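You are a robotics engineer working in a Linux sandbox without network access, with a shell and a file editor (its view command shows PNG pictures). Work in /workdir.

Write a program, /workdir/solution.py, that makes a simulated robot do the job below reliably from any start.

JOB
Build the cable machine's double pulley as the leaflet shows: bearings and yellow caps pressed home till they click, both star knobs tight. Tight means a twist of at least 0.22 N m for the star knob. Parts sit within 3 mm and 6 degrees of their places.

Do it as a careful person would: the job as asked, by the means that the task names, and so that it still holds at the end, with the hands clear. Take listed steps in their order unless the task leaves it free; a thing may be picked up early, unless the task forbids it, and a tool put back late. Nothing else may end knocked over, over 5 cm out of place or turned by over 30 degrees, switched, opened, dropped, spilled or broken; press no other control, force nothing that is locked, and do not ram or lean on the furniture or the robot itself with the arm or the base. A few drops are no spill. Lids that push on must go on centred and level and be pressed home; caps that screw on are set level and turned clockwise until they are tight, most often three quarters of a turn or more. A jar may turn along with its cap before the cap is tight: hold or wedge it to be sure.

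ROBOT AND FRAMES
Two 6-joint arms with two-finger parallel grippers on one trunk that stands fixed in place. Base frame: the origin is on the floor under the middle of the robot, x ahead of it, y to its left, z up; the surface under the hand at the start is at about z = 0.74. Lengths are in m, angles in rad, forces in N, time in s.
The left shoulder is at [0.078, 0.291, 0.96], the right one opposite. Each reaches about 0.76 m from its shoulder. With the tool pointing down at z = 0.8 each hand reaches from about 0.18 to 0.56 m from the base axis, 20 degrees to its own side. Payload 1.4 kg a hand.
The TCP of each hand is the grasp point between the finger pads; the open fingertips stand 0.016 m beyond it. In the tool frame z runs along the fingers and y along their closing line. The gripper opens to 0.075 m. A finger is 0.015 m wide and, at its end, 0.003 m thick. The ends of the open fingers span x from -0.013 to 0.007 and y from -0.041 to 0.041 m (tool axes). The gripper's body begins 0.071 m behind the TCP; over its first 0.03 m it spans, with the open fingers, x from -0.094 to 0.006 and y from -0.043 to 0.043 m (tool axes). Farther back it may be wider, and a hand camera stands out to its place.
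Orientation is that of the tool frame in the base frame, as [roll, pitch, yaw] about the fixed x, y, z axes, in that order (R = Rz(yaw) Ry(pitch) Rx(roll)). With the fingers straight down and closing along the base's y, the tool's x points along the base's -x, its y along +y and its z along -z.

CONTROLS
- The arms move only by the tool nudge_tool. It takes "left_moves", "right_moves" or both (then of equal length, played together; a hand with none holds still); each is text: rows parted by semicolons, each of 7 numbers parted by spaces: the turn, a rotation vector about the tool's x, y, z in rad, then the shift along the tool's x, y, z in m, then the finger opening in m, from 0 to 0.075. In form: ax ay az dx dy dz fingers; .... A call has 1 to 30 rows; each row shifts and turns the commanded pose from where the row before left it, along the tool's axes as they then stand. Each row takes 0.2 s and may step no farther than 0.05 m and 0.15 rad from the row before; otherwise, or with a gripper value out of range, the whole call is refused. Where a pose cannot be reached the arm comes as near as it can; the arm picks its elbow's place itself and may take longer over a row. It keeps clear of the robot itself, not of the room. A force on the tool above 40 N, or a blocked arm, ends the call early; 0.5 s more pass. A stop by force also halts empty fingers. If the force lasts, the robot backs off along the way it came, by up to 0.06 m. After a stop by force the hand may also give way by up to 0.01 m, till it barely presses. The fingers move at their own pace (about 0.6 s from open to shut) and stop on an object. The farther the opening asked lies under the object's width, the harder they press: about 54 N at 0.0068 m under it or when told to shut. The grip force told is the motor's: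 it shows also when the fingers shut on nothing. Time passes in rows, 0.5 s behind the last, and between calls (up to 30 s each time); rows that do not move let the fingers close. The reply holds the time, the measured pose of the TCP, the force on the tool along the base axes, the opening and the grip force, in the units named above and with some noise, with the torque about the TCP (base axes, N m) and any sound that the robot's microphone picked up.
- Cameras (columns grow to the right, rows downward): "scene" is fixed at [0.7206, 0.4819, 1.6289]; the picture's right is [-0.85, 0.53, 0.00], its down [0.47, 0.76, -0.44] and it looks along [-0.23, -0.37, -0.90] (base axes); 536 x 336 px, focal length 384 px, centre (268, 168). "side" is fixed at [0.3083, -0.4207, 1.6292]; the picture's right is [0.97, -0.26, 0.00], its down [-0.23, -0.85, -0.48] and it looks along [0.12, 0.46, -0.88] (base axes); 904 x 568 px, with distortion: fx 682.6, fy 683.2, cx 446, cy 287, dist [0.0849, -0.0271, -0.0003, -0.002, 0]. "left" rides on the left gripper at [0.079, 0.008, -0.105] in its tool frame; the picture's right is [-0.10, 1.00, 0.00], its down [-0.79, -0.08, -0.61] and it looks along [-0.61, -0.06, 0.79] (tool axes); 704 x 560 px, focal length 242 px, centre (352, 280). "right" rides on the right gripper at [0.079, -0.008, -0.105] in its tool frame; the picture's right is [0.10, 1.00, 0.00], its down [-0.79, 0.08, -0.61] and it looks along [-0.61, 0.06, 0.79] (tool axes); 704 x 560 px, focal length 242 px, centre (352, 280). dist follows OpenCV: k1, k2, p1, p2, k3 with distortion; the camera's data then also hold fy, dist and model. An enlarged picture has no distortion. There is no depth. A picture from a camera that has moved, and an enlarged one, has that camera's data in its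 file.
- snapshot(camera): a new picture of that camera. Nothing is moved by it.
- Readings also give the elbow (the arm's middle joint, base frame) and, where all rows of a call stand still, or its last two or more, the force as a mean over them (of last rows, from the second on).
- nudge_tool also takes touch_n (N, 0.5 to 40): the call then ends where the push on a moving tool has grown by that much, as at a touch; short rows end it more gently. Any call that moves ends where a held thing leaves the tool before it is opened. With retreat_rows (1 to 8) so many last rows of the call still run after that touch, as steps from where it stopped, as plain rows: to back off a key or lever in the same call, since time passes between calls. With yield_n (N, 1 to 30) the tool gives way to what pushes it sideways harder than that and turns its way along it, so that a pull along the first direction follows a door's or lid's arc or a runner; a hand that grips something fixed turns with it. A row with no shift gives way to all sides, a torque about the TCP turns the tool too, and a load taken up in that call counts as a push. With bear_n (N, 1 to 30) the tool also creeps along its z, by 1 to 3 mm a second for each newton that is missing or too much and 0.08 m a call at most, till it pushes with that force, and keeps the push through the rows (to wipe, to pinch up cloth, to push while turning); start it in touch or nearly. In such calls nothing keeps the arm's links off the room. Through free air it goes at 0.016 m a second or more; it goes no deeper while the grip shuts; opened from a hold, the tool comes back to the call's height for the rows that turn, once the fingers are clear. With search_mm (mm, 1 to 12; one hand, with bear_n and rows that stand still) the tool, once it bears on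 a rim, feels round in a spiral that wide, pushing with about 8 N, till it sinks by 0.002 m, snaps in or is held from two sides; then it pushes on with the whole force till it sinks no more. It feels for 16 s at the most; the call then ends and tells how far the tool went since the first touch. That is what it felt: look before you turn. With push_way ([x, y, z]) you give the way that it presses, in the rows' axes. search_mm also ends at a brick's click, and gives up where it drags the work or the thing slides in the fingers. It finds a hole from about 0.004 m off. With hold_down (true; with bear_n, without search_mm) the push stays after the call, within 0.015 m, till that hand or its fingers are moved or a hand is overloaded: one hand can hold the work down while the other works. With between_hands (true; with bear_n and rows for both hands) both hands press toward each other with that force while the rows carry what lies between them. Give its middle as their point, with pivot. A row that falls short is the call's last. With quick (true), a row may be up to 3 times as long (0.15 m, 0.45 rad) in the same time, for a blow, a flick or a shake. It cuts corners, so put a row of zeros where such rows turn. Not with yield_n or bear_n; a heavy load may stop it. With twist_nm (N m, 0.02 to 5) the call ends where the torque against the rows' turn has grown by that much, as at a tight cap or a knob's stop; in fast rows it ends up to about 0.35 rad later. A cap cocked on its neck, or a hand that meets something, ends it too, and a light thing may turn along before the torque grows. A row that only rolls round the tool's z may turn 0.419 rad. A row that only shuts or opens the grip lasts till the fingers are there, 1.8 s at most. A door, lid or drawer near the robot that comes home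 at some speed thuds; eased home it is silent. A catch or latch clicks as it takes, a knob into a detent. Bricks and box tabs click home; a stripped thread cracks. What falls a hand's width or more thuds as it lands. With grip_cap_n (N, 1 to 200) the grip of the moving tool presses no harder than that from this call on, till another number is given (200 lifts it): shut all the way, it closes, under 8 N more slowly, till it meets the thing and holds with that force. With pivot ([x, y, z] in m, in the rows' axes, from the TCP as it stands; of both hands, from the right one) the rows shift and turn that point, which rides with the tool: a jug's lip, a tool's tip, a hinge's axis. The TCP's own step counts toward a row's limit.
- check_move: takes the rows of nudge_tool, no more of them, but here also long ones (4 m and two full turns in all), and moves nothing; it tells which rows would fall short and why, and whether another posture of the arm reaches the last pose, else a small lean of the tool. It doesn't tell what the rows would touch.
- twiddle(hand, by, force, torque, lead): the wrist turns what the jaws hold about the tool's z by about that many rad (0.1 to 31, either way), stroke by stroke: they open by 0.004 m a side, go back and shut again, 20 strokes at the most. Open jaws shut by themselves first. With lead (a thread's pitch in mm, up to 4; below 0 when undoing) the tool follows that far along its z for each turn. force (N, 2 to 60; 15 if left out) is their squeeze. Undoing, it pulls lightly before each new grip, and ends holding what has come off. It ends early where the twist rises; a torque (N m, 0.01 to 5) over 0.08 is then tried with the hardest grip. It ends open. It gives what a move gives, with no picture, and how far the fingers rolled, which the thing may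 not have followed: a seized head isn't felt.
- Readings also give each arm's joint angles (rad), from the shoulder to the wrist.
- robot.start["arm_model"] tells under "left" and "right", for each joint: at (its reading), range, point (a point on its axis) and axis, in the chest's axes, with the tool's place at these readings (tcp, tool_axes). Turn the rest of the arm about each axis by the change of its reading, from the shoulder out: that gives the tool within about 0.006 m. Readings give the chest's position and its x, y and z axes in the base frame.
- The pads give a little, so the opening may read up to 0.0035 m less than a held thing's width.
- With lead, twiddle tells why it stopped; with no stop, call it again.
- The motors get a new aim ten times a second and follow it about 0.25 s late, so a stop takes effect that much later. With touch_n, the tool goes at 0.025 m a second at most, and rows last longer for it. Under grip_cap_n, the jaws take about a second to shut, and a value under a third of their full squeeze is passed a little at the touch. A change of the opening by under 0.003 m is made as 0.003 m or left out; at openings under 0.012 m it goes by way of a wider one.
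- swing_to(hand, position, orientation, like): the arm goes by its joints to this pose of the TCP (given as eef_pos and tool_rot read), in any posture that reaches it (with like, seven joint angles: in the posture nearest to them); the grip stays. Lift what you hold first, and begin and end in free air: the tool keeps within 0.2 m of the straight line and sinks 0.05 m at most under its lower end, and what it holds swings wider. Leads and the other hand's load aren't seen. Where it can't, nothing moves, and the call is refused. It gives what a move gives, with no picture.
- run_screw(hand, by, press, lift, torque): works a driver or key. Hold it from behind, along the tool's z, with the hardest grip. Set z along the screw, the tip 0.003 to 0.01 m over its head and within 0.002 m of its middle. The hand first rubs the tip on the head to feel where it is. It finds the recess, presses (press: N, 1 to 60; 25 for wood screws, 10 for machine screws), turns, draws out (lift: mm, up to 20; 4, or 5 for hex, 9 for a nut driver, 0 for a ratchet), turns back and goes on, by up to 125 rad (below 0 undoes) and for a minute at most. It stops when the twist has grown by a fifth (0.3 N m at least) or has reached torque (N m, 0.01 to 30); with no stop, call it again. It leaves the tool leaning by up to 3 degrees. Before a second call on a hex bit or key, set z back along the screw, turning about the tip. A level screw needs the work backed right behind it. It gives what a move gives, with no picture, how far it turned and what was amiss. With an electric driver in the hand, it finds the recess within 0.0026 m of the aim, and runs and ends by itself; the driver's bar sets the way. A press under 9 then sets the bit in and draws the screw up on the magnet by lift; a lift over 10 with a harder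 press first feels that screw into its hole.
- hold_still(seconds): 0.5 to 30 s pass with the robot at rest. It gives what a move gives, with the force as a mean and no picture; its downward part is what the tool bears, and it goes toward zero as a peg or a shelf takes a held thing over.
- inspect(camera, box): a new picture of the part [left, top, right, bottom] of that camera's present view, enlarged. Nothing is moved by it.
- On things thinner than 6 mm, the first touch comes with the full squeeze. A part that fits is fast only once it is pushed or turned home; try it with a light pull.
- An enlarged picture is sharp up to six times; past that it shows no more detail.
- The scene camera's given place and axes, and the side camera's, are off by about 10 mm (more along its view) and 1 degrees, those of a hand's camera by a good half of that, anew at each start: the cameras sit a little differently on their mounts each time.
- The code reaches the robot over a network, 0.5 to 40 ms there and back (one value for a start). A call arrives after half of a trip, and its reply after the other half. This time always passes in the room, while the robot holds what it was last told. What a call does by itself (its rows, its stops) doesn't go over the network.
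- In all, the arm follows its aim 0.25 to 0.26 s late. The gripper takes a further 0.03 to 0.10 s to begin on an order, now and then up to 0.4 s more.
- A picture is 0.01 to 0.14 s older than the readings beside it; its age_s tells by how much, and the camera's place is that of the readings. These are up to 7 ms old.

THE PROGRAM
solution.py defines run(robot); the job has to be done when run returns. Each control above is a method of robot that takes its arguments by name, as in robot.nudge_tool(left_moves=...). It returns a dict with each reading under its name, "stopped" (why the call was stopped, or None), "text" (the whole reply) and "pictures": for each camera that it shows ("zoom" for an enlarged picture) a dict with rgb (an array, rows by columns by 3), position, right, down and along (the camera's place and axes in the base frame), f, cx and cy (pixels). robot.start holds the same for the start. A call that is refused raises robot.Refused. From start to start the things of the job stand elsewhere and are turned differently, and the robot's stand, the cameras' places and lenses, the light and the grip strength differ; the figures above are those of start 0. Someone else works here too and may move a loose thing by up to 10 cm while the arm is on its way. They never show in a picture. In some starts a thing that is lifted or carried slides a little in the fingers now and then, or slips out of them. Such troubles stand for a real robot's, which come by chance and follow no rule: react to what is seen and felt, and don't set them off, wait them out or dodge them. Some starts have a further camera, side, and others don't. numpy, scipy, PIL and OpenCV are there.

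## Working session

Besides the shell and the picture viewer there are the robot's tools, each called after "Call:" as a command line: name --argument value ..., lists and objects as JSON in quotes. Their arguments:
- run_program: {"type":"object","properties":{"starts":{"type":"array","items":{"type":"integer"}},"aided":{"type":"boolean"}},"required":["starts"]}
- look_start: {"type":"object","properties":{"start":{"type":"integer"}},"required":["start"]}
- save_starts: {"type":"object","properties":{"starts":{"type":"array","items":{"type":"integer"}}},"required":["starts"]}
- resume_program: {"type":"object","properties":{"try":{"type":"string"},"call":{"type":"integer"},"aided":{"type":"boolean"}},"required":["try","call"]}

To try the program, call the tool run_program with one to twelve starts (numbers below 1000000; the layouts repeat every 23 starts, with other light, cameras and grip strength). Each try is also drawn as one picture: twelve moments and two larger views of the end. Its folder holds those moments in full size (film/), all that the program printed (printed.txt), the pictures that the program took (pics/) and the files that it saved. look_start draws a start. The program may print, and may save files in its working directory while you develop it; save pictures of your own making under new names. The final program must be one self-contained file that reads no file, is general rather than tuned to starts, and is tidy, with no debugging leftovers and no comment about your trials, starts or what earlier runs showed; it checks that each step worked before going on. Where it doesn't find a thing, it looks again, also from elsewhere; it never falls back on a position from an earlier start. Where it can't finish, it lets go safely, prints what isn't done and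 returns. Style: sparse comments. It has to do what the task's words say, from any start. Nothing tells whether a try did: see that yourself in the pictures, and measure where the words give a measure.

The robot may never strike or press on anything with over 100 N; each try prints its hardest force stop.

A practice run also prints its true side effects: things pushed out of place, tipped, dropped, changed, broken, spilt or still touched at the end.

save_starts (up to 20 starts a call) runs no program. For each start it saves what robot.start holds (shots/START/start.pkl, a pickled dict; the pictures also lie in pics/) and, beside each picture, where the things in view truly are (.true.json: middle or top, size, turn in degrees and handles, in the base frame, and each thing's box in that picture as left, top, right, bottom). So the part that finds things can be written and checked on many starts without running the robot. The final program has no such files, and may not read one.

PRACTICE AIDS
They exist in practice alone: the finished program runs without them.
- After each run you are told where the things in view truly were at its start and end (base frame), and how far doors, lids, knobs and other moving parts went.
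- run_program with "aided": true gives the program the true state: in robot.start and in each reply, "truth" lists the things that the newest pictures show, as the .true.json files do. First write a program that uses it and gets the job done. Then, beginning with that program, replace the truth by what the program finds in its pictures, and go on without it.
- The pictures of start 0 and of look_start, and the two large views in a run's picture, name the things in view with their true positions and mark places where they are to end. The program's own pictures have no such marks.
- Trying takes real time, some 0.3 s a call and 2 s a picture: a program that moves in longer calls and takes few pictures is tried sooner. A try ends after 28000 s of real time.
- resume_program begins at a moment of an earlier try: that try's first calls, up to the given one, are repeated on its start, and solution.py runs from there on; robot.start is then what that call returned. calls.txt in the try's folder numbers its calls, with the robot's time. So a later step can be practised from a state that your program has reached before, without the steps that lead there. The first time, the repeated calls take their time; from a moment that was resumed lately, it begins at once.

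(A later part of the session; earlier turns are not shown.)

```bash
cd /workdir/dev; ls; wc -l p*.py hooks.py e6.py; cat p1_core.py; cat hooks.py; cat e6.py; cat mk.sh ed.py
```

```text
an1.py
an10.py
an2.py
an3.py
an4.py
an5.py
an6.py
an7.py
an8.py
an9.py
base0.py
cal1.pkl
cal1.py
cal2.py
cal3.py
cal4.pkl
cal4.py
cal5.py
cal6.py
calf.py
dk.py
e1.py
e2.py
e3.py
e4.py
e5.py
e6.py
e7.py
ed.py
hooks.py
kin0.py
lay.py
lf.py
lib.py
mk.sh
mont.py
old_p5.txt
p1_core.py
p2_vision.py
p3_arm.py
p4_table.py
p5_job.py
plot.py
sh.py
t1.py
t2.py
t3.py
t4.py
t5.py
t6.py
vis0.py
  179 p1_core.py
  332 p2_vision.py
  257 p3_arm.py
  260 p4_table.py
  800 p5_job.py
   21 plot.py
   78 hooks.py
   24 e6.py
 1951 total
"""Builds the cable machine's double pulley with two soft arms and their hand cameras."""
from collections import Counter

import cv2
import numpy as np
from scipy.spatial import cKDTree
from scipy.spatial.transform import Rotation

MM = 0.001
TABLE = 0.74
UP = np.array([0.0, 0.0, 1.0])


class Failed(Exception):
    """A step did not work."""


# ---------------------------------------------------------------- geometry

def rx(a):
    c, s = np.cos(a), np.sin(a)
    return np.array([[1, 0, 0], [0, c, -s], [0, s, c]])


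def ry(a):
    c, s = np.cos(a), np.sin(a)
    return np.array([[c, 0, s], [0, 1, 0], [-s, 0, c]])


def rz(a):
    c, s = np.cos(a), np.sin(a)
    return np.array([[c, -s, 0], [s, c, 0], [0, 0, 1]])


def turn(w):
    return Rotation.from_rotvec(w).as_matrix()


def rotvec(R):
    return Rotation.from_matrix(R).as_rotvec()


def pose(R=np.eye(3), p=(0, 0, 0)):
    T = np.eye(4)
    T[:3, :3], T[:3, 3] = R, p
    return T


def inv(T):
    return pose(T[:3, :3].T, -T[:3, :3].T @ T[:3, 3])


def apply(T, points):
    return np.asarray(points) @ T[:3, :3].T + T[:3, 3]


def shifted(T, by):
    return pose(T[:3, :3], T[:3, 3] + by)


def changed(T, d):
    """T turned about its own origin by d[:3] and shifted by d[3:]."""
    return pose(turn(d[:3]) @ T[:3, :3], T[:3, 3] + d[3:])


def change(T, since):
    return np.r_[rotvec(T[:3, :3] @ since[:3, :3].T), T[:3, 3] - since[:3, 3]]


def on_table(x, y, yaw=0.0, height=0.0):
    return pose(rz(yaw), (x, y, TABLE + height))


def heading(T):
    return np.arctan2(T[1, 0], T[0, 0])


def wrap(a, period=2 * np.pi):
    return (a + period / 2) % period - period / 2


def norm(v):
    return np.linalg.norm(v, axis=-1)


# ---------------------------------------------------------------- kinematics

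SIGN = {'left': 1, 'right': -1}
SHOULDER = {side: np.array([0.06, 0.3 * s, 0.96]) for side, s in SIGN.items()}
DOWN = np.diag([-1.0, 1.0, -1.0])
Q_LOW = np.array([-2.2, -1.2, 0.42, -1.47, 0.2, -1.99])
Q_HIGH = np.array([2.2, 1.95, 2.9, 1.47, 2.94, 1.99])


def chain(side, q):
    """The tool's pose, and a point and the direction of each joint axis."""
    s = SIGN[side]
    A = rz(-s * q[0])
    upper = SHOULDER[side] + A @ [0.02, 0, 0]
    elbow = upper + A @ ry(q[1]) @ [0, 0, 0.264]
    fore = elbow + A @ ry(q[1] + q[2] - np.pi / 2) @ [0.245, 0, 0.06]
    B = A @ ry(q[1] + q[2] + q[3] - np.pi)
    wrist = fore + B @ [0, 0, -0.074]
    C = B @ rx(s * (q[4] - np.pi / 2))
    R = C @ rz(s * q[5]) @ DOWN
    points = np.array([SHOULDER[side], upper, elbow, fore, wrist, wrist])
    axes = np.array([-s * UP, A[:, 1], A[:, 1], A[:, 1], s * B[:, 0], s * C[:, 2]])
    return pose(R, wrist + R @ [0.044, 0, 0.1663]), points, axes


def fk(side, q):
    return chain(side, q)[0]


def jacobian(side, q, point=(0, 0, 0)):
    """Turn and shift of a point of the tool for each joint."""
    T, points, axes = chain(side, q)
    return np.c_[axes, np.cross(axes, apply(T, point) - points)].T


def ik(side, T):
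    s = SIGN[side]
    W = apply(T, [-0.044, 0, -0.1663]) - SHOULDER[side]
    azimuth = np.arctan2(W[1], W[0])
    M = rz(-azimuth) @ T[:3, :3] @ DOWN
    pitch = np.arctan2(M[0, 2], M[2, 2])
    r = np.hypot(W[0], W[1]) - 0.02 + 0.074 * np.sin(pitch)
    z = W[2] + 0.074 * np.cos(pitch)
    a, b = 0.264, np.hypot(0.245, 0.06)
    cosine = (r * r + z * z - a * a - b * b) / (2 * a * b)
    if abs(cosine) > 1:
        return None
    bend = np.arccos(cosine)
    upper = np.arctan2(r, z) - np.arctan2(b * np.sin(bend), a + b * cosine)
    elbow = bend + np.arctan2(0.06, 0.245)
    return np.array([-s * azimuth, upper, elbow, pitch - upper - elbow + np.pi,
                     np.pi / 2 - s * np.arcsin(np.clip(M[1, 2], -1, 1)), s * np.arctan2(M[1, 0], M[1, 1])])


def gravity_load(side, q):
    """Rough torque of the arm's own weight on each joint."""
    T, points, axes = chain(side, q)
    masses = ((1.2, (points[1] + points[2]) / 2, 2), (0.9, (points[2] + points[3]) / 2, 3),
              (0.45, points[3], 3), (0.8, apply(T, [-0.04, 0, -0.12]), 6))
    load = np.zeros(6)
    for mass, at, n in masses:
        lever = at - points[:n]
        load[:n] += 9.81 * mass * (axes[:n, 1] * lever[:, 0] - axes[:n, 0] * lever[:, 1])
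    return load


def facing(yaw, tilt, roll=0.0):
    """Tool axes: fingers down, their tips swung toward yaw by tilt, closing across it."""
    return rz(yaw) @ rx(roll) @ ry(-tilt) @ DOWN


def bearing_from(side, p):
    return np.arctan2(p[1] - SHOULDER[side][1], p[0] - SHOULDER[side][0])


def nominal_mount(side):
    s = SIGN[side]
    return pose(rz(0.098 * s) @ ry(-0.6587) @ rz(np.pi / 2), (0.0792, 0.0077 * s, -0.105))


# ---------------------------------------------------------------- the hand's shape

TIP = np.array([0.006, 0.0, 0.016])


def hand_distance(P, opening):
    """Lower bound of the distance from points (tool axes) to fingers and gripper body."""
    x, y, back = P[..., 0], np.abs(P[..., 1]), TIP[2] - P[..., 2]
    out = y - opening / 2
    thick = np.minimum(0.003 + np.maximum(0.16 * back, 0.42 * (back - 0.0135)), 0.024)
    finger = np.maximum.reduce([-back, back - 0.09, x - 0.0065, (-0.0045 - 0.86 * back - x) * 0.76,
                                -out, (out - thick) * 0.92])
    body = np.maximum.reduce([0.087 - back, back - 0.26, x - 0.0065, -0.094 - x, y - 0.046])
    return np.minimum(finger, body)


# ================= development hooks
import pickle, time, sys, re, base64, traceback
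np.set_printoptions(precision=4, suppress=True, linewidth=170)
LOG = []; PICS = []; CALLS = [0]; T0 = time.time()
def f1(v, k=1e3): return '[' + ' '.join('%.1f' % x for x in np.ravel(v) * k) + ']'
_out = open('out.txt', 'w')
def log(*a):
    print('%d/%d' % (CALLS[0], len(PICS)), *a, file=_out); _out.flush()
class Counting:
    def __init__(s, r): s.r = r; s.start = r.start; s.Refused = r.Refused; s.time = 0
    def __getattr__(s, k):
        def f(**kw):
            try: r = getattr(s.r, k)(**kw)
            except s.Refused as e: log('   ! REFUSED', k, str(e)[:200]); raise
            finally: CALLS[0] += 1
            s.time = r.get('time', s.time)
            if k in ('nudge_tool', 'swing_to', 'twiddle'):
                extra = [l for l in r['text'].split('\n') if not re.match(r'(time|chest|stops so far|(left|right)(_| joints allow))', l)]
                if extra: log('   !', ' | '.join(extra)[:260])
            return r
        return f
_play = Arm.play
def _logged(self, aims, openings=None, **o):
    q0, a0 = self.q.copy(), self.aim.copy()
    try: _play(self, aims, openings, **o)
    finally:
        LOG.append(dict(side=self.side, q0=q0, a0=a0, aims=np.array(aims), q=self.q.copy(), w=self.width, g=self.opening, wrench=self.wrench, by=sys._getframe(1).f_code.co_name, call=CALLS[0], tool=self.tool()))
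Arm.play = _logged
_photograph = photograph
def photograph(robot, camera, T, at=None, zoom=1.0):
    v = _photograph(robot, camera, T, at, zoom); v.no = len(PICS)
    PICS.append(dict(side=camera, f=v.f, centre=v.centre, T=v.T, fits=[], call=CALLS[0]))
    cv2.imwrite('v%03d.jpg' % v.no, v.rgb[:, :, ::-1], [1, 97])
    return v
_panorama = panorama
def panorama(robot, camera, T, n):
    v = _panorama(robot, camera, T, n); v.no = len(PICS)
    PICS.append(dict(side=camera, f=v.f, centre=v.centre, T=v.T, fits=[], call=CALLS[0], panorama=n))
    cv2.imwrite('v%03d.jpg' % v.no, v.rgb[:, :, ::-1], [1, 97])
    return v
_assembly = assembly
def assembly(mounted, hiding=()):
    s = _assembly(mounted, hiding); s.__name__ = 'assembly'; s.parts = [[(p.kind.name, p.T) for p in g] for g in (mounted, hiding)]
    return s
_fit = View.fit
_names = lambda solids: next((k.name for k in NAMES.values() if k.solids is solids), None)
def _fitted(self, shape, T, sigma, reaches, prior=None, slack=0.2 * MM):
    m = _fit(self, shape, T, sigma, reaches, prior, slack)
    if hasattr(self, 'no'): PICS[self.no]['fits'].append(dict(shape=shape.__name__, parts=getattr(shape, 'parts', None), T0=T, T=m.T, quality=m.quality, count=m.count, sigma=sigma, reaches=reaches, screens=[(T, _names(s)) for T, s in self.screens], cam=self.T, hand=self.hand))
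    return m
View.fit = _fitted
NAMES = {'axle spacer': SPACER, 'cable sheave': SHEAVE, 'ball bearing': BEARING, 'guard sleeve': SLEEVE, 'star knob': KNOB, 'post cap': CAP, 'cover plate': COVER, 'axle plate': PLATE}
class _Pickler(pickle.Pickler):
    def persistent_id(s, o):
        if isinstance(o, Kind): return ('kind', o.name)
        if isinstance(o, Counting): return ('robot', 0)
        if isinstance(o, type) and globals().get(o.__name__) is o and o.__module__ == Job.__module__: return ('class', o.__name__)
def checkpoint(job):
    log('CHECKPOINT', len(job.mounted), 'sim %.0f real %.0f cpu %.0f' % (job.robot.time, time.time() - T0, time.process_time()))
    with open('cp%04d.pkl' % CALLS[0], 'wb') as f: _Pickler(f).dump((CALLS[0], job, job.robot.start['pictures']))
    dump()
def restore(robot, paths):
    class U(pickle.Unpickler):
        def persistent_load(s, p): return robot if p[0] == 'robot' else globals()[p[1]] if p[0] == 'class' else next(k for k in NAMES.values() if k.name == p[1])
    options = [U(open(p, 'rb')).load() for p in paths]
    CALLS[0], job, pictures = min(options, key=lambda o: sum(norm(fk(a.side, a.q)[:3, 3] - robot.start[a.side + '_eef_pos']) for a in o[1].arms))
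    robot.start = dict(robot.start, pictures=pictures)
    return job
def dump(): pickle.dump(dict(LOG=LOG, PICS=PICS), open('log.pkl', 'wb'))
def from_truth(job):
    T = job.robot.snapshot(camera='scene')['truth'] + job.robot.start['truth']; out = []
    for t in T:
        k = NAMES[t['name']]; c = t['centre']
        if not any(o.kind is k and norm(o.T[:2, 3] - c[:2]) < .005 for o in out):
            out.append(Thing(k, on_table(c[0], c[1], np.radians(t['yaw']) if k in (PLATE, COVER, KNOB) else 0, .014 if k is COVER else 0)))
    job.plate = [o for o in out if o.kind is PLATE][0]; job.loose = [o for o in out if o.kind is not PLATE]
RESUME=[]
STEP_SET={}
def run(robot):
  robot=Counting(robot)
  try:
    sel=STEP_SET.get(round(robot.start['left_eef_pos'][0],2))
    if sel:
        STEPS[:]=[STEPS[i] for i in sel]+[s for i,s in enumerate(STEPS) if i not in sel]
        _m=Job.mount
        def m(s,*a):
            if len(s.mounted)>=len(sel): s.finish();raise KeyError('enough')
            _m(s,*a)
        Job.mount=m
    if RESUME:
        job=restore(robot,RESUME)
        try:
            for step in STEPS[len(job.mounted):]: checkpoint(job);job.mount(*step)
        except Failed as e: log('FAILED',e)
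    else: job=Job(robot)
    work(job,robot)
    log('END',len(job.mounted),'sim %.0f real %.0f cpu %.0f' % (robot.time, time.time() - T0, time.process_time()))
  except Exception:
    log('CRASH',traceback.format_exc()[-1200:]);print('CRASH')
  finally: dump()
#!/bin/bash
# mk.sh [experiment files]: builds solution.py
cd /workdir/dev; cat $(ls p[1-9]_*.py) "$@" > ../solution.py; python3 -m py_compile ../solution.py && wc -l ../solution.py
def sub(f,a,b,n=1):
    s=open(f).read(); assert s.count(a)>=1,(f,a); s=s.replace(a,b) if n==0 else s.replace(a,b,n); open(f,'w').write(s)
def between(f,a,b,new):
    s=open(f).read(); i=s.index(a); j=s.index(b,i) if b else len(s); open(f,'w').write(s[:i]+new+s[j:])
```

```bash
cd /workdir/dev; cat p2_vision.py
```

```text
# ---------------------------------------------------------------- edge models
# An edge sample is a row: point, tangent, outward normal, and how the colour differs inside from outside.
# A shape gives its edge samples as seen from an eye, and the solids that hide what lies behind them.

ANY, LIGHT, DARK = (0, 0, 0), (1, 0, 0), (-1, 0, 0)
RED, LIT_RED, ORANGE = (0, 1, 0), (0.7, 0.7, 0), (0, 0.7, 0.7)
YELLOW, BLUE, BLEACHED = (0, 0, 1), (-0.6, -0.5, -0.6), (0.5, -0.6, -0.6)


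def line(a, b, normal, colour, n):
    a, b = np.array(a, float), np.array(b, float)
    points = a + (b - a) * (np.arange(n)[:, None] + 0.5) / n
    return np.c_[points, np.tile(np.r_[(b - a) / norm(b - a), normal, colour], (n, 1))]


def rim(eye, r, z, colour, n=32, chamfer=0.0, sense=1, x=0.0, lobe=0.0):
    """A circular edge; of a chamfer, the outermost edge that the eye sees."""
    a = (np.arange(n) + 0.5) * 2 * np.pi / n
    radial, along = np.c_[np.cos(a), np.sin(a), 0 * a], np.c_[-np.sin(a), np.cos(a), 0 * a]
    radius = (r + lobe * np.cos(6 * a))[:, None]
    points = [x, 0, z] + radius * radial
    tangent = radius * along - 6 * lobe * np.sin(6 * a)[:, None] * radial
    seen = np.sum((sense * radial + UP) * (eye - points), axis=1) > 0
    points -= chamfer * np.where(seen[:, None], UP, sense * radial)
    return np.c_[points, tangent / norm(tangent)[:, None], sense * radial, np.tile(colour, (n, 1))]


def flanks(eye, r, z0, z1, colour, n, x=0.0):
    toward = np.arctan2(eye[1], eye[0] - x)
    spread = np.arccos(min(1.0, r / (np.hypot(eye[0] - x, eye[1]) + 1e-9)))
    normals = [np.array([np.cos(a), np.sin(a), 0]) for a in (toward - spread, toward + spread)]
    return np.vstack([line([x, 0, z0] + r * out, [x, 0, z1] + r * out, out, colour, n) for out in normals])


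def tube(bore, r, z0, z1, chamfer=0.0, x=0.0, lobe=0.0):
    def contains(P, margin):
        hit = (P[..., 2] > z0 - margin) & (P[..., 2] < z1 + margin) & (np.abs(P[..., 1]) < r + lobe + margin)
        dx, dy, z = (P[hit] - [x, 0, 0]).T
        cut = np.maximum(0, z - z1 + chamfer) - margin
        radius = np.hypot(dx, dy)
        hit[hit] = (radius < r - cut + (lobe and lobe * np.cos(6 * np.arctan2(dy, dx)))) & ((radius > bore + cut) | (bore == 0))
        return hit
    return [contains]


def board(thick, holes):
    def contains(P, margin):
        hit = (np.abs(P - [0, 0, thick / 2]) < np.array([HALF_LENGTH, HALF_WIDTH, thick / 2]) + margin).all(-1)
        for x, r in holes:
            hit[hit] = np.hypot(P[hit][:, 0] - x, P[hit][:, 1]) > r - margin
        return hit
    return [contains]


def slab(eye, thick, n):
    corners = np.array([[1, 1], [-1, 1], [-1, -1], [1, -1]]) * [HALF_LENGTH, HALF_WIDTH]
    edges = []
    for i, count in enumerate((n, n // 2, n, n // 2)):
        a, b = corners[i], corners[(i + 1) % 4]
        normal = np.r_[(a + b) / norm(a + b), 0]
        near = (eye[:2] - a) @ normal[:2] > 0
        edges.append(line([*a, thick], [*b, thick], normal, LIT_RED if near else RED, count))
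        if near:
            edges.append(line([*a, 0], [*b, 0], normal, RED, count // 2))
    return edges


HALF_LENGTH, HALF_WIDTH = 92 * MM, 27.85 * MM
AXLES, POSTS = (-41 * MM, 41 * MM), (-81 * MM, 0.0, 81 * MM)
AXLE_TOP, POST_TOP, PLATE_TOP, COVER_SEAT = 59.4 * MM, 54.4 * MM, 3.95 * MM, 39 * MM
D = dict(sp_r=9.5, sp_h=8., sp_c=.72, sp_b=5.34, sp_bc=1.,
         be_r=15., be_h=9., be_c=.9, be_o=12.5, be_i=8.16, be_z=8.96, be_b=5.42, be_bc=1.,
         sh_r=29., sh_h=18., sh_c=1.1, sh_p=15.39, sh_pc=.87, sh_f=8.87, sh_b=5.38, sh_z=.86,
         sl_r=8., sl_h=35., sl_c=.89, sl_b=4.36, sl_bc=1.06,
         ca_r=7.5, ca_h=14., ca_c=.3, ca_r0=7.5, ca_z=.1,
         kn_t=16.8, kn_tl=1.61, kn_h=24., kn_b=18.06, kn_bl=1.78, kn_z=12.64, kn_u=11.42,
         co_h=5., co_a=5.5, co_p=4.5, co_c=.3)
class _D:
    def __getattr__(s, k): return D[k] * MM
d = _D()


def post_shape(x):
    r, top, chamfer = (4.87 * MM, AXLE_TOP, 0.94 * MM) if x in AXLES else (3.87 * MM, POST_TOP, 1.25 * MM)
    return lambda eye: ([flanks(eye, r, 0.01, top - 0.003, ANY, 12, x), rim(eye, r - chamfer, top, ANY, 20, x=x),
                         rim(eye, r, top - chamfer, ANY, 16, x=x)], tube(0, r, 0, top, chamfer, x))


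def plate_shape(eye):
    posts = [post_shape(x)(eye) for x in POSTS + AXLES]
    return slab(eye, PLATE_TOP, 44) + sum((edges for edges, _ in posts), []), sum((solids for _, solids in posts), [])


def cover_shape(eye):
    holes = [(x, d.co_a) for x in AXLES] + [(x, d.co_p) for x in POSTS]
    return slab(eye, d.co_h, 44) + [rim(eye, r, d.co_h, LIT_RED, 20, d.co_c, -1, x) for x, r in holes], board(d.co_h, holes)


def spacer_shape(eye):
    return ([rim(eye, d.sp_r, d.sp_h, ANY, 48, d.sp_c), rim(eye, d.sp_b, d.sp_h, LIGHT, 32, d.sp_bc, -1),
             rim(eye, d.sp_r, 0.4 * MM, ANY, 32)], tube(d.sp_b, d.sp_r, 0, d.sp_h, d.sp_bc))


def bearing_shape(eye):
    return ([rim(eye, d.be_o, d.be_z, ORANGE, 56), rim(eye, d.be_i, d.be_z, ORANGE, 36, sense=-1),
             rim(eye, d.be_r, d.be_h, ANY, 24, d.be_c), rim(eye, d.be_b, d.be_h, ANY, 16, d.be_bc, -1)],
            tube(d.be_b, d.be_r, 0, d.be_h, d.be_c))


def sheave_shape(eye):
    return ([rim(eye, d.sh_r, d.sh_h, DARK, 56, d.sh_c), rim(eye, d.sh_r, d.sh_z, DARK, 48),
             rim(eye, d.sh_p, d.sh_h, ANY, 36, d.sh_pc, -1), rim(eye, d.sh_p - .0004, d.sh_f, LIGHT, 36),
             rim(eye, d.sh_b, d.sh_f, ANY, 20, sense=-1)],
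            tube(d.sh_p, d.sh_r, 0, d.sh_h, d.sh_c) + tube(d.sh_b, d.sh_r, 0, d.sh_f))


def sleeve_shape(eye):
    return ([rim(eye, d.sl_r, d.sl_h, ANY, 36, d.sl_c), rim(eye, d.sl_b, d.sl_h, LIGHT, 24, d.sl_bc, -1),
             rim(eye, d.sl_r, 0.3 * MM, BLUE, 36), flanks(eye, d.sl_r, 1 * MM, 33 * MM, BLUE, 16)],
            tube(d.sl_b, d.sl_r, 0, d.sl_h, d.sl_c))


def cap_shape(eye):
    return ([rim(eye, 6.9 * MM, 13.7 * MM, ANY, 36), rim(eye, 7.5 * MM, 0.35 * MM, YELLOW, 56),
             flanks(eye, 7.5 * MM, 1 * MM, 13 * MM, YELLOW, 12)], tube(0, 7.5 * MM, 0, 13.7 * MM, 0.6 * MM))


def knob_shape(eye):
    return ([rim(eye, d.kn_t, d.kn_h, ANY, 72, lobe=d.kn_tl), rim(eye, d.kn_b, d.kn_z, DARK, 72, lobe=d.kn_bl),
             rim(eye, d.kn_u, 0, DARK, 24)],
            tube(0, d.kn_b, d.kn_z, d.kn_h, d.kn_b - d.kn_t + .0003, lobe=d.kn_bl) + tube(0, d.kn_u, 0, d.kn_z))


LEAFLET_TOP = np.array([0.15, 0, 0.259])


def leaflet_shape(_eye):
    side = np.array([0, 0.208, 0])
    return [line(-side, side, (-0.5, 0, -0.87), BLEACHED, 60)] + [
        line(s * side, s * side + LEAFLET_TOP, (0, s, 0), ANY, 30) for s in (-1, 1)], []


def finger_shape(opening):
    def shape(_eye):
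        edges = []
        for s in (-1, 1):
            for a, b, normal, n in (((6.23, 2.99, 14), (6.12, 6.32, -4), (0, s, 0), 14),
                                    ((6.2, 7.03, -10), (6.23, 14.54, -28), (0, s, 0), 14),
                                    ((5.92, 1.2, 16), (5.92, 2.2, 16), (0, 0, 1), 5),
                                    ((4, 0, 15.54), (-4, 0, 15.5), (0, -s, 0), 10),
                                    ((-6.78, 0, 13.5), (-23.48, 0.1, -6), (0, -s, 0), 14)):
                a, b = ((np.array(p) * MM + [0, opening / 2, 0]) * [1, s, 1] for p in (a, b))
                edges.append(line(a, b, normal, DARK, n))
        return edges, []
    return shape


def inside(P, solids, margin):
    hit = np.zeros(P.shape[:-1], bool)
    for contains in solids:
        hit |= contains(P, margin)
    return hit


# ---------------------------------------------------------------- pictures

RAY = np.r_[np.arange(0.6, 4, 0.7), np.arange(4, 30, 1.5), np.arange(30, 120, 3)] * MM


def sample(image, u):
    u = u.astype(np.float32)
    return cv2.remap(image, u[..., 0], u[..., 1], cv2.INTER_LINEAR, borderMode=cv2.BORDER_REPLICATE)


class Match:
    """A fitted pose with its information matrix and the share of edges found."""

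    def __init__(self, T, information=np.zeros((6, 6)), quality=0.0, count=0):
        self.T, self.information, self.quality, self.count = T, information, quality, count

    def merit(self):
        return self.quality * np.sqrt(self.count)


class View:
    """One picture with its camera's pose, and what is known to stand in the way."""

    def __init__(self, picture, T):
        self.rgb, self.f, self.T = picture['rgb'], picture['f'], T
        self.centre = np.array([picture['cx'], picture['cy']]) - 0.5
        self.size = np.array(self.rgb.shape[1::-1])
        self.hand, self.screens = None, []
        r, g, b = cv2.split(cv2.GaussianBlur(self.rgb.astype(np.float32), (0, 0), 0.7))
        self.features = cv2.merge([(r + g + b) / 3, 1.2 * (r - g), 1.2 * (g - b)])

    def project(self, P):
        X = apply(inv(self.T), P)
        return self.centre + self.f * X[..., :2] / np.maximum(X[..., 2:], 1e-3)

    def along_ray(self, p, height):
        """The point at a height above the table that this camera sees at the same pixel as p."""
        eye = self.T[:3, 3]
        return eye + (p - eye) * (TABLE + height - eye[2]) / (p[2] - eye[2])

    def scale(self, p):
        """Pixels to a metre at p."""
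        return self.f / max(apply(inv(self.T), p)[2], 0.03)

    def shows(self, P, border=3):
        u = self.project(P)
        return (apply(inv(self.T), P)[..., 2] > 0.02) & ((u > border) & (u < self.size - 1 - border)).all(-1)

    def rays(self, P):
        way = self.T[:3, 3] - P
        return P[:, None] + RAY[:, None] * (way / norm(way)[:, None])[:, None]

    def screened(self, rays):
        hit = np.zeros(len(rays), bool)
        if self.hand is not None:
            tool, opening = self.hand
            way = rays[:, 0] - self.T[:3, 3]
            steps = np.arange(0.05, 0.16, 0.003)
            near_eye = self.T[:3, 3] + steps[:, None] * (way / norm(way)[:, None])[:, None]
            hit |= (hand_distance(apply(inv(tool), rays), opening) < np.minimum(0.03 * RAY, MM)).any(1)
            hit |= ((hand_distance(apply(inv(tool), near_eye), opening) < MM) & (steps < norm(way)[:, None] - 0.1)).any(1)
        for T, solids in self.screens:
            hit |= inside(apply(inv(T), rays), solids, 0.3 * MM).any(1)
        return hit

    def edges(self, shape, T):
        """The visible edge samples: points, their pixels, their normals in the picture, their colours."""
        edges, solids = shape(inv(T)[:3] @ self.T[:, 3])
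        E = np.vstack(edges)
        E = E[self.shows(apply(T, E[:, :3]))]
        rays = self.rays(apply(T, E[:, :3]))
        E = E[~(inside(apply(inv(T), rays), solids, -0.25 * MM).any(1) | self.screened(rays))]
        u, ahead, out = (self.project(apply(T, E[:, :3] + 1e-4 * w)) for w in (0, E[:, 3:6], E[:, 6:9]))
        n = (ahead - u)[:, ::-1] * [1, -1]
        n *= (np.where(np.sum(n * (out - u), axis=1) < 0, -1, 1) / (norm(n) + 1e-12))[:, None]
        return E[:, :3], u, n, E[:, 9:]

    def blurred(self, sigma):
        return self.features if sigma < 0.9 else cv2.GaussianBlur(self.features, (0, 0), sigma)

    @staticmethod
    def strength(step, brightness, colours):
        """How much a colour step looks like the expected edge."""
        signed = np.maximum(np.einsum('ijk,ik->ij', step, colours), 0)
        contrast = np.where(colours.any(1)[:, None], signed, norm(step)) / (brightness + 20)
        return np.sqrt(np.clip((contrast - 0.025) / 0.1, 0, None))

    def search(self, shape, T, shifts, step):
        """Scores the shape at T moved by each of the shifts, which lie a step apart."""
        P, _, n, colours = self.edges(shape, T)
        if len(P) < 10:
            return np.zeros(len(shifts))
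        gap = max(1.0, 0.6 * step * self.scale(T[:3, 3]))
        image = self.blurred(gap * 0.8)
        u = self.project(apply(T, P)[:, None] + shifts)
        a, b = sample(image, u - gap * n[:, None]), sample(image, u + gap * n[:, None])
        found = self.strength(a - b, (a[..., 0] + b[..., 0]) / 2, colours)
        return np.mean(np.minimum(found, 1.5) * ((u > 0) & (u < self.size - 1)).all(-1), axis=0)

    def peaks(self, u, n, colours, reach):
        """Candidate edges along each normal: their offsets in pixels and their strengths."""
        step = max(1.0, reach / 14)
        along = np.arange(-reach - 2 * step, reach + 2.5 * step, step)
        image, across = self.blurred(0.6 * step), n[:, ::-1] * [-1, 1]
        profile = sum(sample(image, (u + k * across)[:, None] + along[:, None] * n[:, None]) for k in (-1.5, 0, 1.5)) / 3
        s = self.strength(profile[:, :-2] - profile[:, 2:], profile[:, 1:-1, 0], colours) ** 2
        a, b, c = s[:, :-2], s[:, 1:-1], s[:, 2:]
        at = along[2:-2] + step * np.clip(0.5 * (a - c) / np.minimum(a - 2 * b + c, -1e-9), -0.5, 0.5)
        return at, np.where((b >= a) & (b > c), np.sqrt(b), 0)

    def fit(self, shape, T, sigma, reaches, prior=None, slack=0.2 * MM):
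        """Pulls the shape onto the picture's edges; sigma tells how far its pose may stray from the prior."""
        prior = T if prior is None else prior
        stiffness = np.diag(np.array(sigma, float) ** -2)
        for reach in reaches:
            P, u, n, colours = self.edges(shape, T)
            if len(P) < 12:
                return Match(T)
            reach = max(3.0, reach * self.scale(apply(T, P).mean(0)))
            at, strength = self.peaks(u, n, colours, reach)
            rows = np.arange(len(P))
            for spread in np.geomspace(0.6 * reach, max(0.8, 0.2 * reach), 5):
                X = apply(T, P)
                moved = np.sum((self.project(X) - u) * n, axis=1)
                best = np.argmax(np.minimum(strength, 1.6) * np.exp(-0.5 * ((at - moved[:, None]) / spread) ** 2), axis=1)
                error, found = at[rows, best] - moved, strength[rows, best]
                weight = np.minimum(found, 1) / (1 + (error / (0.6 * spread)) ** 2) ** 2 / (2 * spread) ** 2
                C = apply(inv(self.T), X)
                G = self.f / C[:, 2:] * np.c_[n, -np.sum(n * C[:, :2], axis=1) / C[:, 2]] @ self.T[:3, :3].T
                J = np.c_[np.cross(X - T[:3, 3], G), G]
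                information = J.T @ (J * weight[:, None])
                T = changed(T, np.linalg.solve(information + stiffness, J.T @ (weight * error) - stiffness @ change(T, prior)))
        good = (np.abs(error) < max(1.0, slack * self.scale(T[:3, 3]))) & (found > 0.3)
        return Match(T, information, good.mean(), good.sum())


def told_pose(picture):
    U, _, V = np.linalg.svd(np.array([picture['right'], picture['down'], picture['along']]).T)
    return pose(U @ V, picture['position'])


def photograph(robot, camera, T, at=None, zoom=1.0):
    """A view from the camera that stands at T, enlarged round a point."""
    if zoom <= 1:
        return View(robot.snapshot(camera=camera)['pictures'][camera], T)
    lens = robot.start['pictures'][camera]
    size, X = np.array(lens['rgb'].shape[1::-1]), apply(inv(T), at)
    half = np.round(size / 2 / zoom)
    middle = np.round(np.clip([lens['cx'], lens['cy']] + lens['f'] * X[:2] / max(X[2], 0.01), half, size - half))
    box = [int(v) for v in (*(middle - half), *(middle + half))]
    return View(robot.inspect(camera=camera, box=box)['pictures']['zoom'], T)


def panorama(robot, camera, T, n):
    """The camera's whole view, put together from n by n enlarged pictures."""
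    lens = robot.start['pictures'][camera]
    size = np.array(lens['rgb'].shape[1::-1])
    rgb, centre = np.zeros((*size[::-1] * n, 3), np.uint8), n * np.array([lens['cx'], lens['cy']])
    tile = size // n + 4
    for i, j in np.ndindex(n, n):
        corner = (size - tile) * [i, j] // (n - 1)
        picture = robot.inspect(camera=camera, box=[int(v) for v in (*corner, *(corner + tile))])['pictures']['zoom']
        scale = n * lens['f'] / picture['f']
        M = np.c_[scale * np.eye(2), centre - 0.5 - scale * (np.array([picture['cx'], picture['cy']]) - 0.5)]
        cv2.warpAffine(picture['rgb'], M, rgb.shape[1::-1], rgb, borderMode=cv2.BORDER_TRANSPARENT)
    return View({'rgb': rgb, 'f': n * lens['f'], 'cx': centre[0], 'cy': centre[1]}, T)
```

```bash
cd /workdir/dev; cat p3_arm.py
```

```text
# ---------------------------------------------------------------- calibration

class Calibration:
    """Kalman filter over each arm's joint offsets, sag and camera mount, and the axle plate's place."""
    PRIOR = np.r_[0.012, 0.035, 0.03, 0.04, 0.035, 0.05, 0.0015, 0.002, 0.003, 0.003, [0.008] * 3, [0.004] * 3]
    PLAY = np.array([2.5, 1.5, 1.5, 2.0, 3.0, 3.5]) * 1e-3

    def __init__(self):
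        mean = np.zeros(16)
        mean[6:10] = 0.001, 0.002, 0.002, 0.003
        self.x = np.r_[mean, mean, 0, 0, 0]
        self.P = np.diag(np.r_[self.PRIOR, self.PRIOR, 1, 1, 1] ** 2)
        self.block = {'left': np.arange(16), 'right': np.arange(16, 32)}

    def link_error(self, side, q, x=None):
        x = (self.x if x is None else x)[self.block[side]]
        load = gravity_load(side, q)
        return x[:6] + np.r_[0, x[6:10] * [load[1], load[2], np.tanh(load[3] / 0.2), np.tanh(load[4] / 0.1)], 0]

    def tool(self, side, q, x=None):
        return fk(side, q + self.link_error(side, q, x))

    def mount(self, side, x=None):
        return changed(nominal_mount(side), (self.x if x is None else x)[self.block[side]][10:])

    def camera(self, side, q, x=None):
        return self.tool(side, q, x) @ self.mount(side, x)

    def plate(self):
        return on_table(*self.x[32:])

    def plate_moved(self, T, shift, angle):
        self.x[32:] = T[0, 3], T[1, 3], heading(T)
        self.P[32:], self.P[:, 32:] = 0, 0
        self.P[32:, 32:] = np.diag([shift, shift, angle]) ** 2

    def update(self, residual, noise):
        x = self.x.copy()
        for _ in range(3):
            r = residual(x)
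            H = np.array([residual(x + 1e-5 * e) - r for e in np.eye(len(x))]).T / 1e-5
            gain = self.P @ H.T @ np.linalg.inv(H @ self.P @ H.T + noise)
            x = self.x - gain @ (r + H @ (self.x - x))
        keep = np.eye(len(x)) - gain @ H
        self.x, self.P = x, keep @ self.P @ keep.T + gain @ noise @ gain.T

    def see_fingers(self, side, view, match):
        seen = inv(view.T) @ match.T
        self.update(lambda x: change(view.T @ inv(self.mount(side, x)), view.T @ seen),
                    np.linalg.inv(match.information + np.eye(6)) + np.diag([4e-3] * 3 + [1e-4] * 3) ** 2)

    def see_plate(self, side, q, view, match):
        seen = inv(view.T) @ match.T
        J = jacobian(side, q, apply(inv(self.tool(side, q)), match.T[:3, 3])) * self.PLAY
        self.update(lambda x: change(self.camera(side, q, x) @ seen, on_table(*x[32:])),
                    np.linalg.inv(match.information + np.eye(6)) + J @ J.T + np.diag([1e-3] * 3 + [3e-4] * 3) ** 2)


# ---------------------------------------------------------------- arms

STIFFNESS = np.array([80.0, 80.0, 80.0, 10.0, 10.0, 10.0])
FRICTION_BAND = np.array([8, 24, 16, 21, 19, 14]) * 1e-3
BREAKAWAY = np.array([12, 30, 23, 25, 19, 15]) * 1e-3
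SHOULDER_ONLY = np.eye(6)[1]
OPEN = 0.075


class Stopped(Failed):
    """A move ended early."""


class Arm:
    """One arm, driven by its joints so that their friction can be allowed for."""

    def __init__(self, robot, side, calibration):
        self.robot, self.side, self.calibration = robot, side, calibration
        self.band = {1: FRICTION_BAND.copy(), -1: FRICTION_BAND.copy()}
        self.breakaway = {1: BREAKAWAY.copy(), -1: BREAKAWAY.copy()}
        self.clicks, self.calibrated, self.aim_known = 0, False, False
        self.read(robot.start)
        self.aim, self.opening = self.q.copy(), OPEN
        self.load, self.in_hand, self.held_width, self.weight = None, None, None, 0.0

    def read(self, reply):
        q = np.delete(np.array(reply[self.side + '_joint angles'], float), 2)
        told = pose(Rotation.from_euler('xyz', reply[self.side + '_tool_rot']).as_matrix(), reply[self.side + '_eef_pos'])
        weight = 1 / np.array([7e-4] * 3 + [1e-4] * 3)
        J = jacobian(self.side, q) * weight[:, None]
        self.q = q + np.linalg.solve(J.T @ J + np.eye(6) / 6e-4 ** 2, J.T @ (weight * change(told, fk(self.side, q))))
        self.width = reply[self.side + '_gripper_width']
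        self.grip = reply[self.side + '_grasp_force']
        self.wrench = np.r_[reply[self.side + '_ft_torque'], reply[self.side + '_wrist_force']]
        self.text = reply['text']
        self.clicks += any('snap' in line or 'click' in line for line in self.text.split('\n') if line.startswith('heard'))

    def tool(self, q=None):
        return self.calibration.tool(self.side, self.q if q is None else q)

    def holds(self):
        return abs(self.width - self.held_width) < 0.003

    def solve(self, T, margin=0.0):
        """Joint readings that truly put the tool at T, or None."""
        true = ik(self.side, T)
        if true is None:
            return None
        q = true - self.calibration.link_error(self.side, true)
        return q if (q > Q_LOW + margin).all() and (q < Q_HIGH - margin).all() else None

    def need(self, T):
        q = self.solve(T)
        if q is None:
            raise Failed(f'the {self.side} arm does not reach')
        return q

    def effort(self, q, force):
        """How far the aim must lie beyond q for the fingertips to exert a force."""
        return jacobian(self.side, q, TIP)[3:].T @ force / STIFFNESS

    def rest(self, q, way=0):
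        """The aim in the middle of the friction band round q, or at its edge for joints that move."""
        return (q + (self.band[1] - self.band[-1]) / 2 + way * (self.band[1] + self.band[-1]) / 2
                + self.effort(q, self.weight * UP))

    def swing(self, q):
        """Moves by an absolute command, after which the aim is known for sure."""
        T = fk(self.side, q)
        self.read(self.robot.swing_to(hand=self.side, position=T[:3, 3].tolist(), like=np.insert(q, 2, 0).tolist(),
                                      orientation=Rotation.from_matrix(T[:3, :3]).as_euler('xyz').tolist()))
        self.aim, self.aim_known = q.copy(), True

    def play(self, aims, openings=None, **options):
        """Sends joint aims, one a row."""
        rows, before = [], fk(self.side, self.aim)
        for i, aim in enumerate(aims):
            aim = np.clip(aim, Q_LOW - 0.055, Q_HIGH + 0.055)
            T = fk(self.side, aim)
            d = change(T, before)
            parts = int(max(1, np.ceil(norm(d[:3]) / 0.145), np.ceil(norm(d[3:]) / 0.048)))
            opening = self.opening if openings is None else openings[i]
            for _ in range(parts):
                R = before[:3, :3].T
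                rows.append((np.r_[R @ d[:3] / parts, R @ d[3:] / parts, np.clip(opening, 0, OPEN)], aim))
                before = changed(before, d / parts)
        for i in range(0, len(rows), 30):
            batch = rows[i:i + 30]
            moves = '; '.join(' '.join(f'{v:.7f}' for v in row) for row, _ in batch)
            reply = self.robot.nudge_tool(**{self.side + '_moves': moves}, **options)
            self.read(reply)
            self.aim, self.opening = batch[-1][1], batch[-1][0][6]
            if reply['stopped'] or 'out of reach' in reply['text']:
                self.aim, self.aim_known = self.q.copy(), False
                raise Stopped(reply['stopped'] or f'the {self.side} arm does not reach')

    def leading(self, path):
        """Aims for a list of joint readings that lead each joint by its friction, and each joint's last way."""
        way, turning_point, aims = np.zeros(6), self.q, []
        for q in path:
            moving = np.abs(q - turning_point) > 0.002
            way = np.where(moving, np.sign(q - turning_point), way)
            turning_point = np.where(moving, q, turning_point)
            aims.append(self.rest(q, way))
        return aims, way

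    def follow(self, path, opening=None, free=True):
        """Runs along a list of joint readings; in free air, learns the friction from where it ends."""
        aims, way = self.leading(path)
        last_stretch = path[-1] - np.vstack([self.q, path])[-min(4, len(path) + 1)]
        aims += [aims[-1]] * 2 + [self.rest(path[-1])]
        self.play(aims, None if opening is None else [opening] * len(aims))
        if free and self.weight < 2:
            for j in np.flatnonzero(last_stretch * way > 0.012):
                band = self.band[int(way[j])]
                short = np.clip(way[j] * (path[-1][j] - self.q[j]), -0.01, 0.01)
                band[j] = np.clip(band[j] + 0.4 * short, 0.3 * FRICTION_BAND[j], 2 * FRICTION_BAND[j])

    def straight(self, T, step=0.012, since=None):
        """Joint readings along the straight line to T."""
        since = self.tool() if since is None else since
        d = change(T, since)
        n = int(max(1, np.ceil(norm(d[3:]) / step), np.ceil(norm(d[:3]) / (8 * step))))
        return [self.need(changed(since, d * k / n)) for k in range(1, n + 1)]

    def pulse(self, dq):
        """Shifts joints by less than they slip: a short kick past the friction, then back to its middle."""
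        before, way = self.q, np.sign(dq)
        push = np.where(way > 0, self.breakaway[1], self.breakaway[-1]) + 1.3 * np.abs(dq)
        kick = np.where(way == 0, self.rest(before), before + way * push + self.effort(before, self.weight * UP))
        self.play([kick, kick, self.rest(before + dq)])
        moved = (self.q - before) * way
        for j in np.flatnonzero(way):
            breakaway = self.breakaway[int(way[j])]
            short = max(0.004, abs(dq[j])) if moved[j] < 0.0007 else 0.7 * (abs(dq[j]) - moved[j])
            breakaway[j] = np.clip(breakaway[j] + np.clip(short, -0.005, 0.005), 0.4 * BREAKAWAY[j], 1.8 * BREAKAWAY[j])

    def poised(self, T, gap):
        """The joint readings from which the shoulder alone lowers the tool by gap to T."""
        q = self.need(T)
        return q + SHOULDER_ONLY * gap / jacobian(self.side, q, TIP)[5, 1]

    def miss(self, T, point, gap):
        """How far a point of the tool is from being poised over T (sideways, in height, in heading), and its Jacobian."""
        J = jacobian(self.side, self.q, point)
        skew = np.eye(6)[[3, 4, 5, 2]]
        skew[:2, 5] = -J[3:5, 1] / J[5, 1]
        return skew @ change(T @ pose(p=point), self.tool() @ pose(p=point)) + [0, 0, gap, 0], skew @ J

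    def trim(self, T, point, gap, tolerance):
        """Poises a point of the tool over its place at T; tells whether it had to be moved."""
        for attempt in range(14):
            miss, J = self.miss(T, point, gap)
            wrong = np.array([norm(miss[:2]), norm(miss[:2]), abs(miss[2]), abs(miss[3])]) > np.array(tolerance)[[0, 0, 1, 2]]
            dq = self.poised(T, gap) - self.q
            if attempt < 3 and (np.abs(dq) > np.array([6, 14, 8, 18, 18, 14]) * 1e-3).any():
                dq[np.abs(dq) < 0.003] = 0
            elif not wrong.any():
                break
            else:
                wrong[:2] |= wrong[3]
                joints, dq = np.array([3, 4, 1, 5])[wrong], np.zeros(6)
                dq[joints] = np.linalg.solve(J[wrong][:, joints], miss[wrong])
                dq[:5] *= np.abs(dq[:5]) * norm(J[:3, :5].T) > 0.5 * tolerance[0]
            self.pulse(dq)
        return attempt > 0

    def dip(self, height):
        """Lowers the fingertips by the shoulder alone, which keeps them on a known arc."""
        dq = SHOULDER_ONLY * -height / jacobian(self.side, self.q, TIP)[5, 1]
        self.follow([self.q + dq * k for k in (0.35, 0.7, 1.0)], free=False)

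    def feel(self, depth, sway, swivel=0.0):
        """Bears down lightly by the shoulder while the wrist circles, so that the chamfers guide the load."""
        q = self.q + SHOULDER_ONLY * -depth / jacobian(self.side, self.q, TIP)[5, 1]
        goal, reach = self.rest(q, SHOULDER_ONLY), (self.band[1] + self.band[-1]) / 2 + np.array([0, 0, 0, sway, 1.3 * sway, swivel])
        circle = [goal + reach * [0, 0, 0, np.cos(a), np.sin(a), np.cos(a / 2) * (swivel > 0)] for a in np.arange(16) * np.pi / 4]
        self.play([goal] + circle + [goal, goal, self.rest(q)])

    def bear(self, force):
        """Presses the fingertips, already in touch, straight down."""
        effort = self.effort(self.q, -force * UP)
        goal = self.rest(self.q, np.clip(effort / 0.015, -1, 1)) + effort
        self.play(list(np.linspace(self.aim, goal, 7)[1:]) + [goal] * 2)

    def relax(self):
        self.play(list(np.linspace(self.aim, self.rest(self.q), 2 + int(np.abs(self.aim - self.q).max() / 0.04))[1:]))

    def set_opening(self, opening):
        steps = list(np.linspace(self.opening, opening, 2 + int(abs(opening - self.opening) / 0.005))[1:]) + [opening] * 2
        self.play([self.aim] * len(steps), steps)

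    def look(self, at=None, zoom=1.0):
        """A picture from the hand camera, enlarged round a point."""
        view = photograph(self.robot, self.side, self.calibration.camera(self.side, self.q), at, zoom)
        view.hand = self.tool(), self.width
        return view
```

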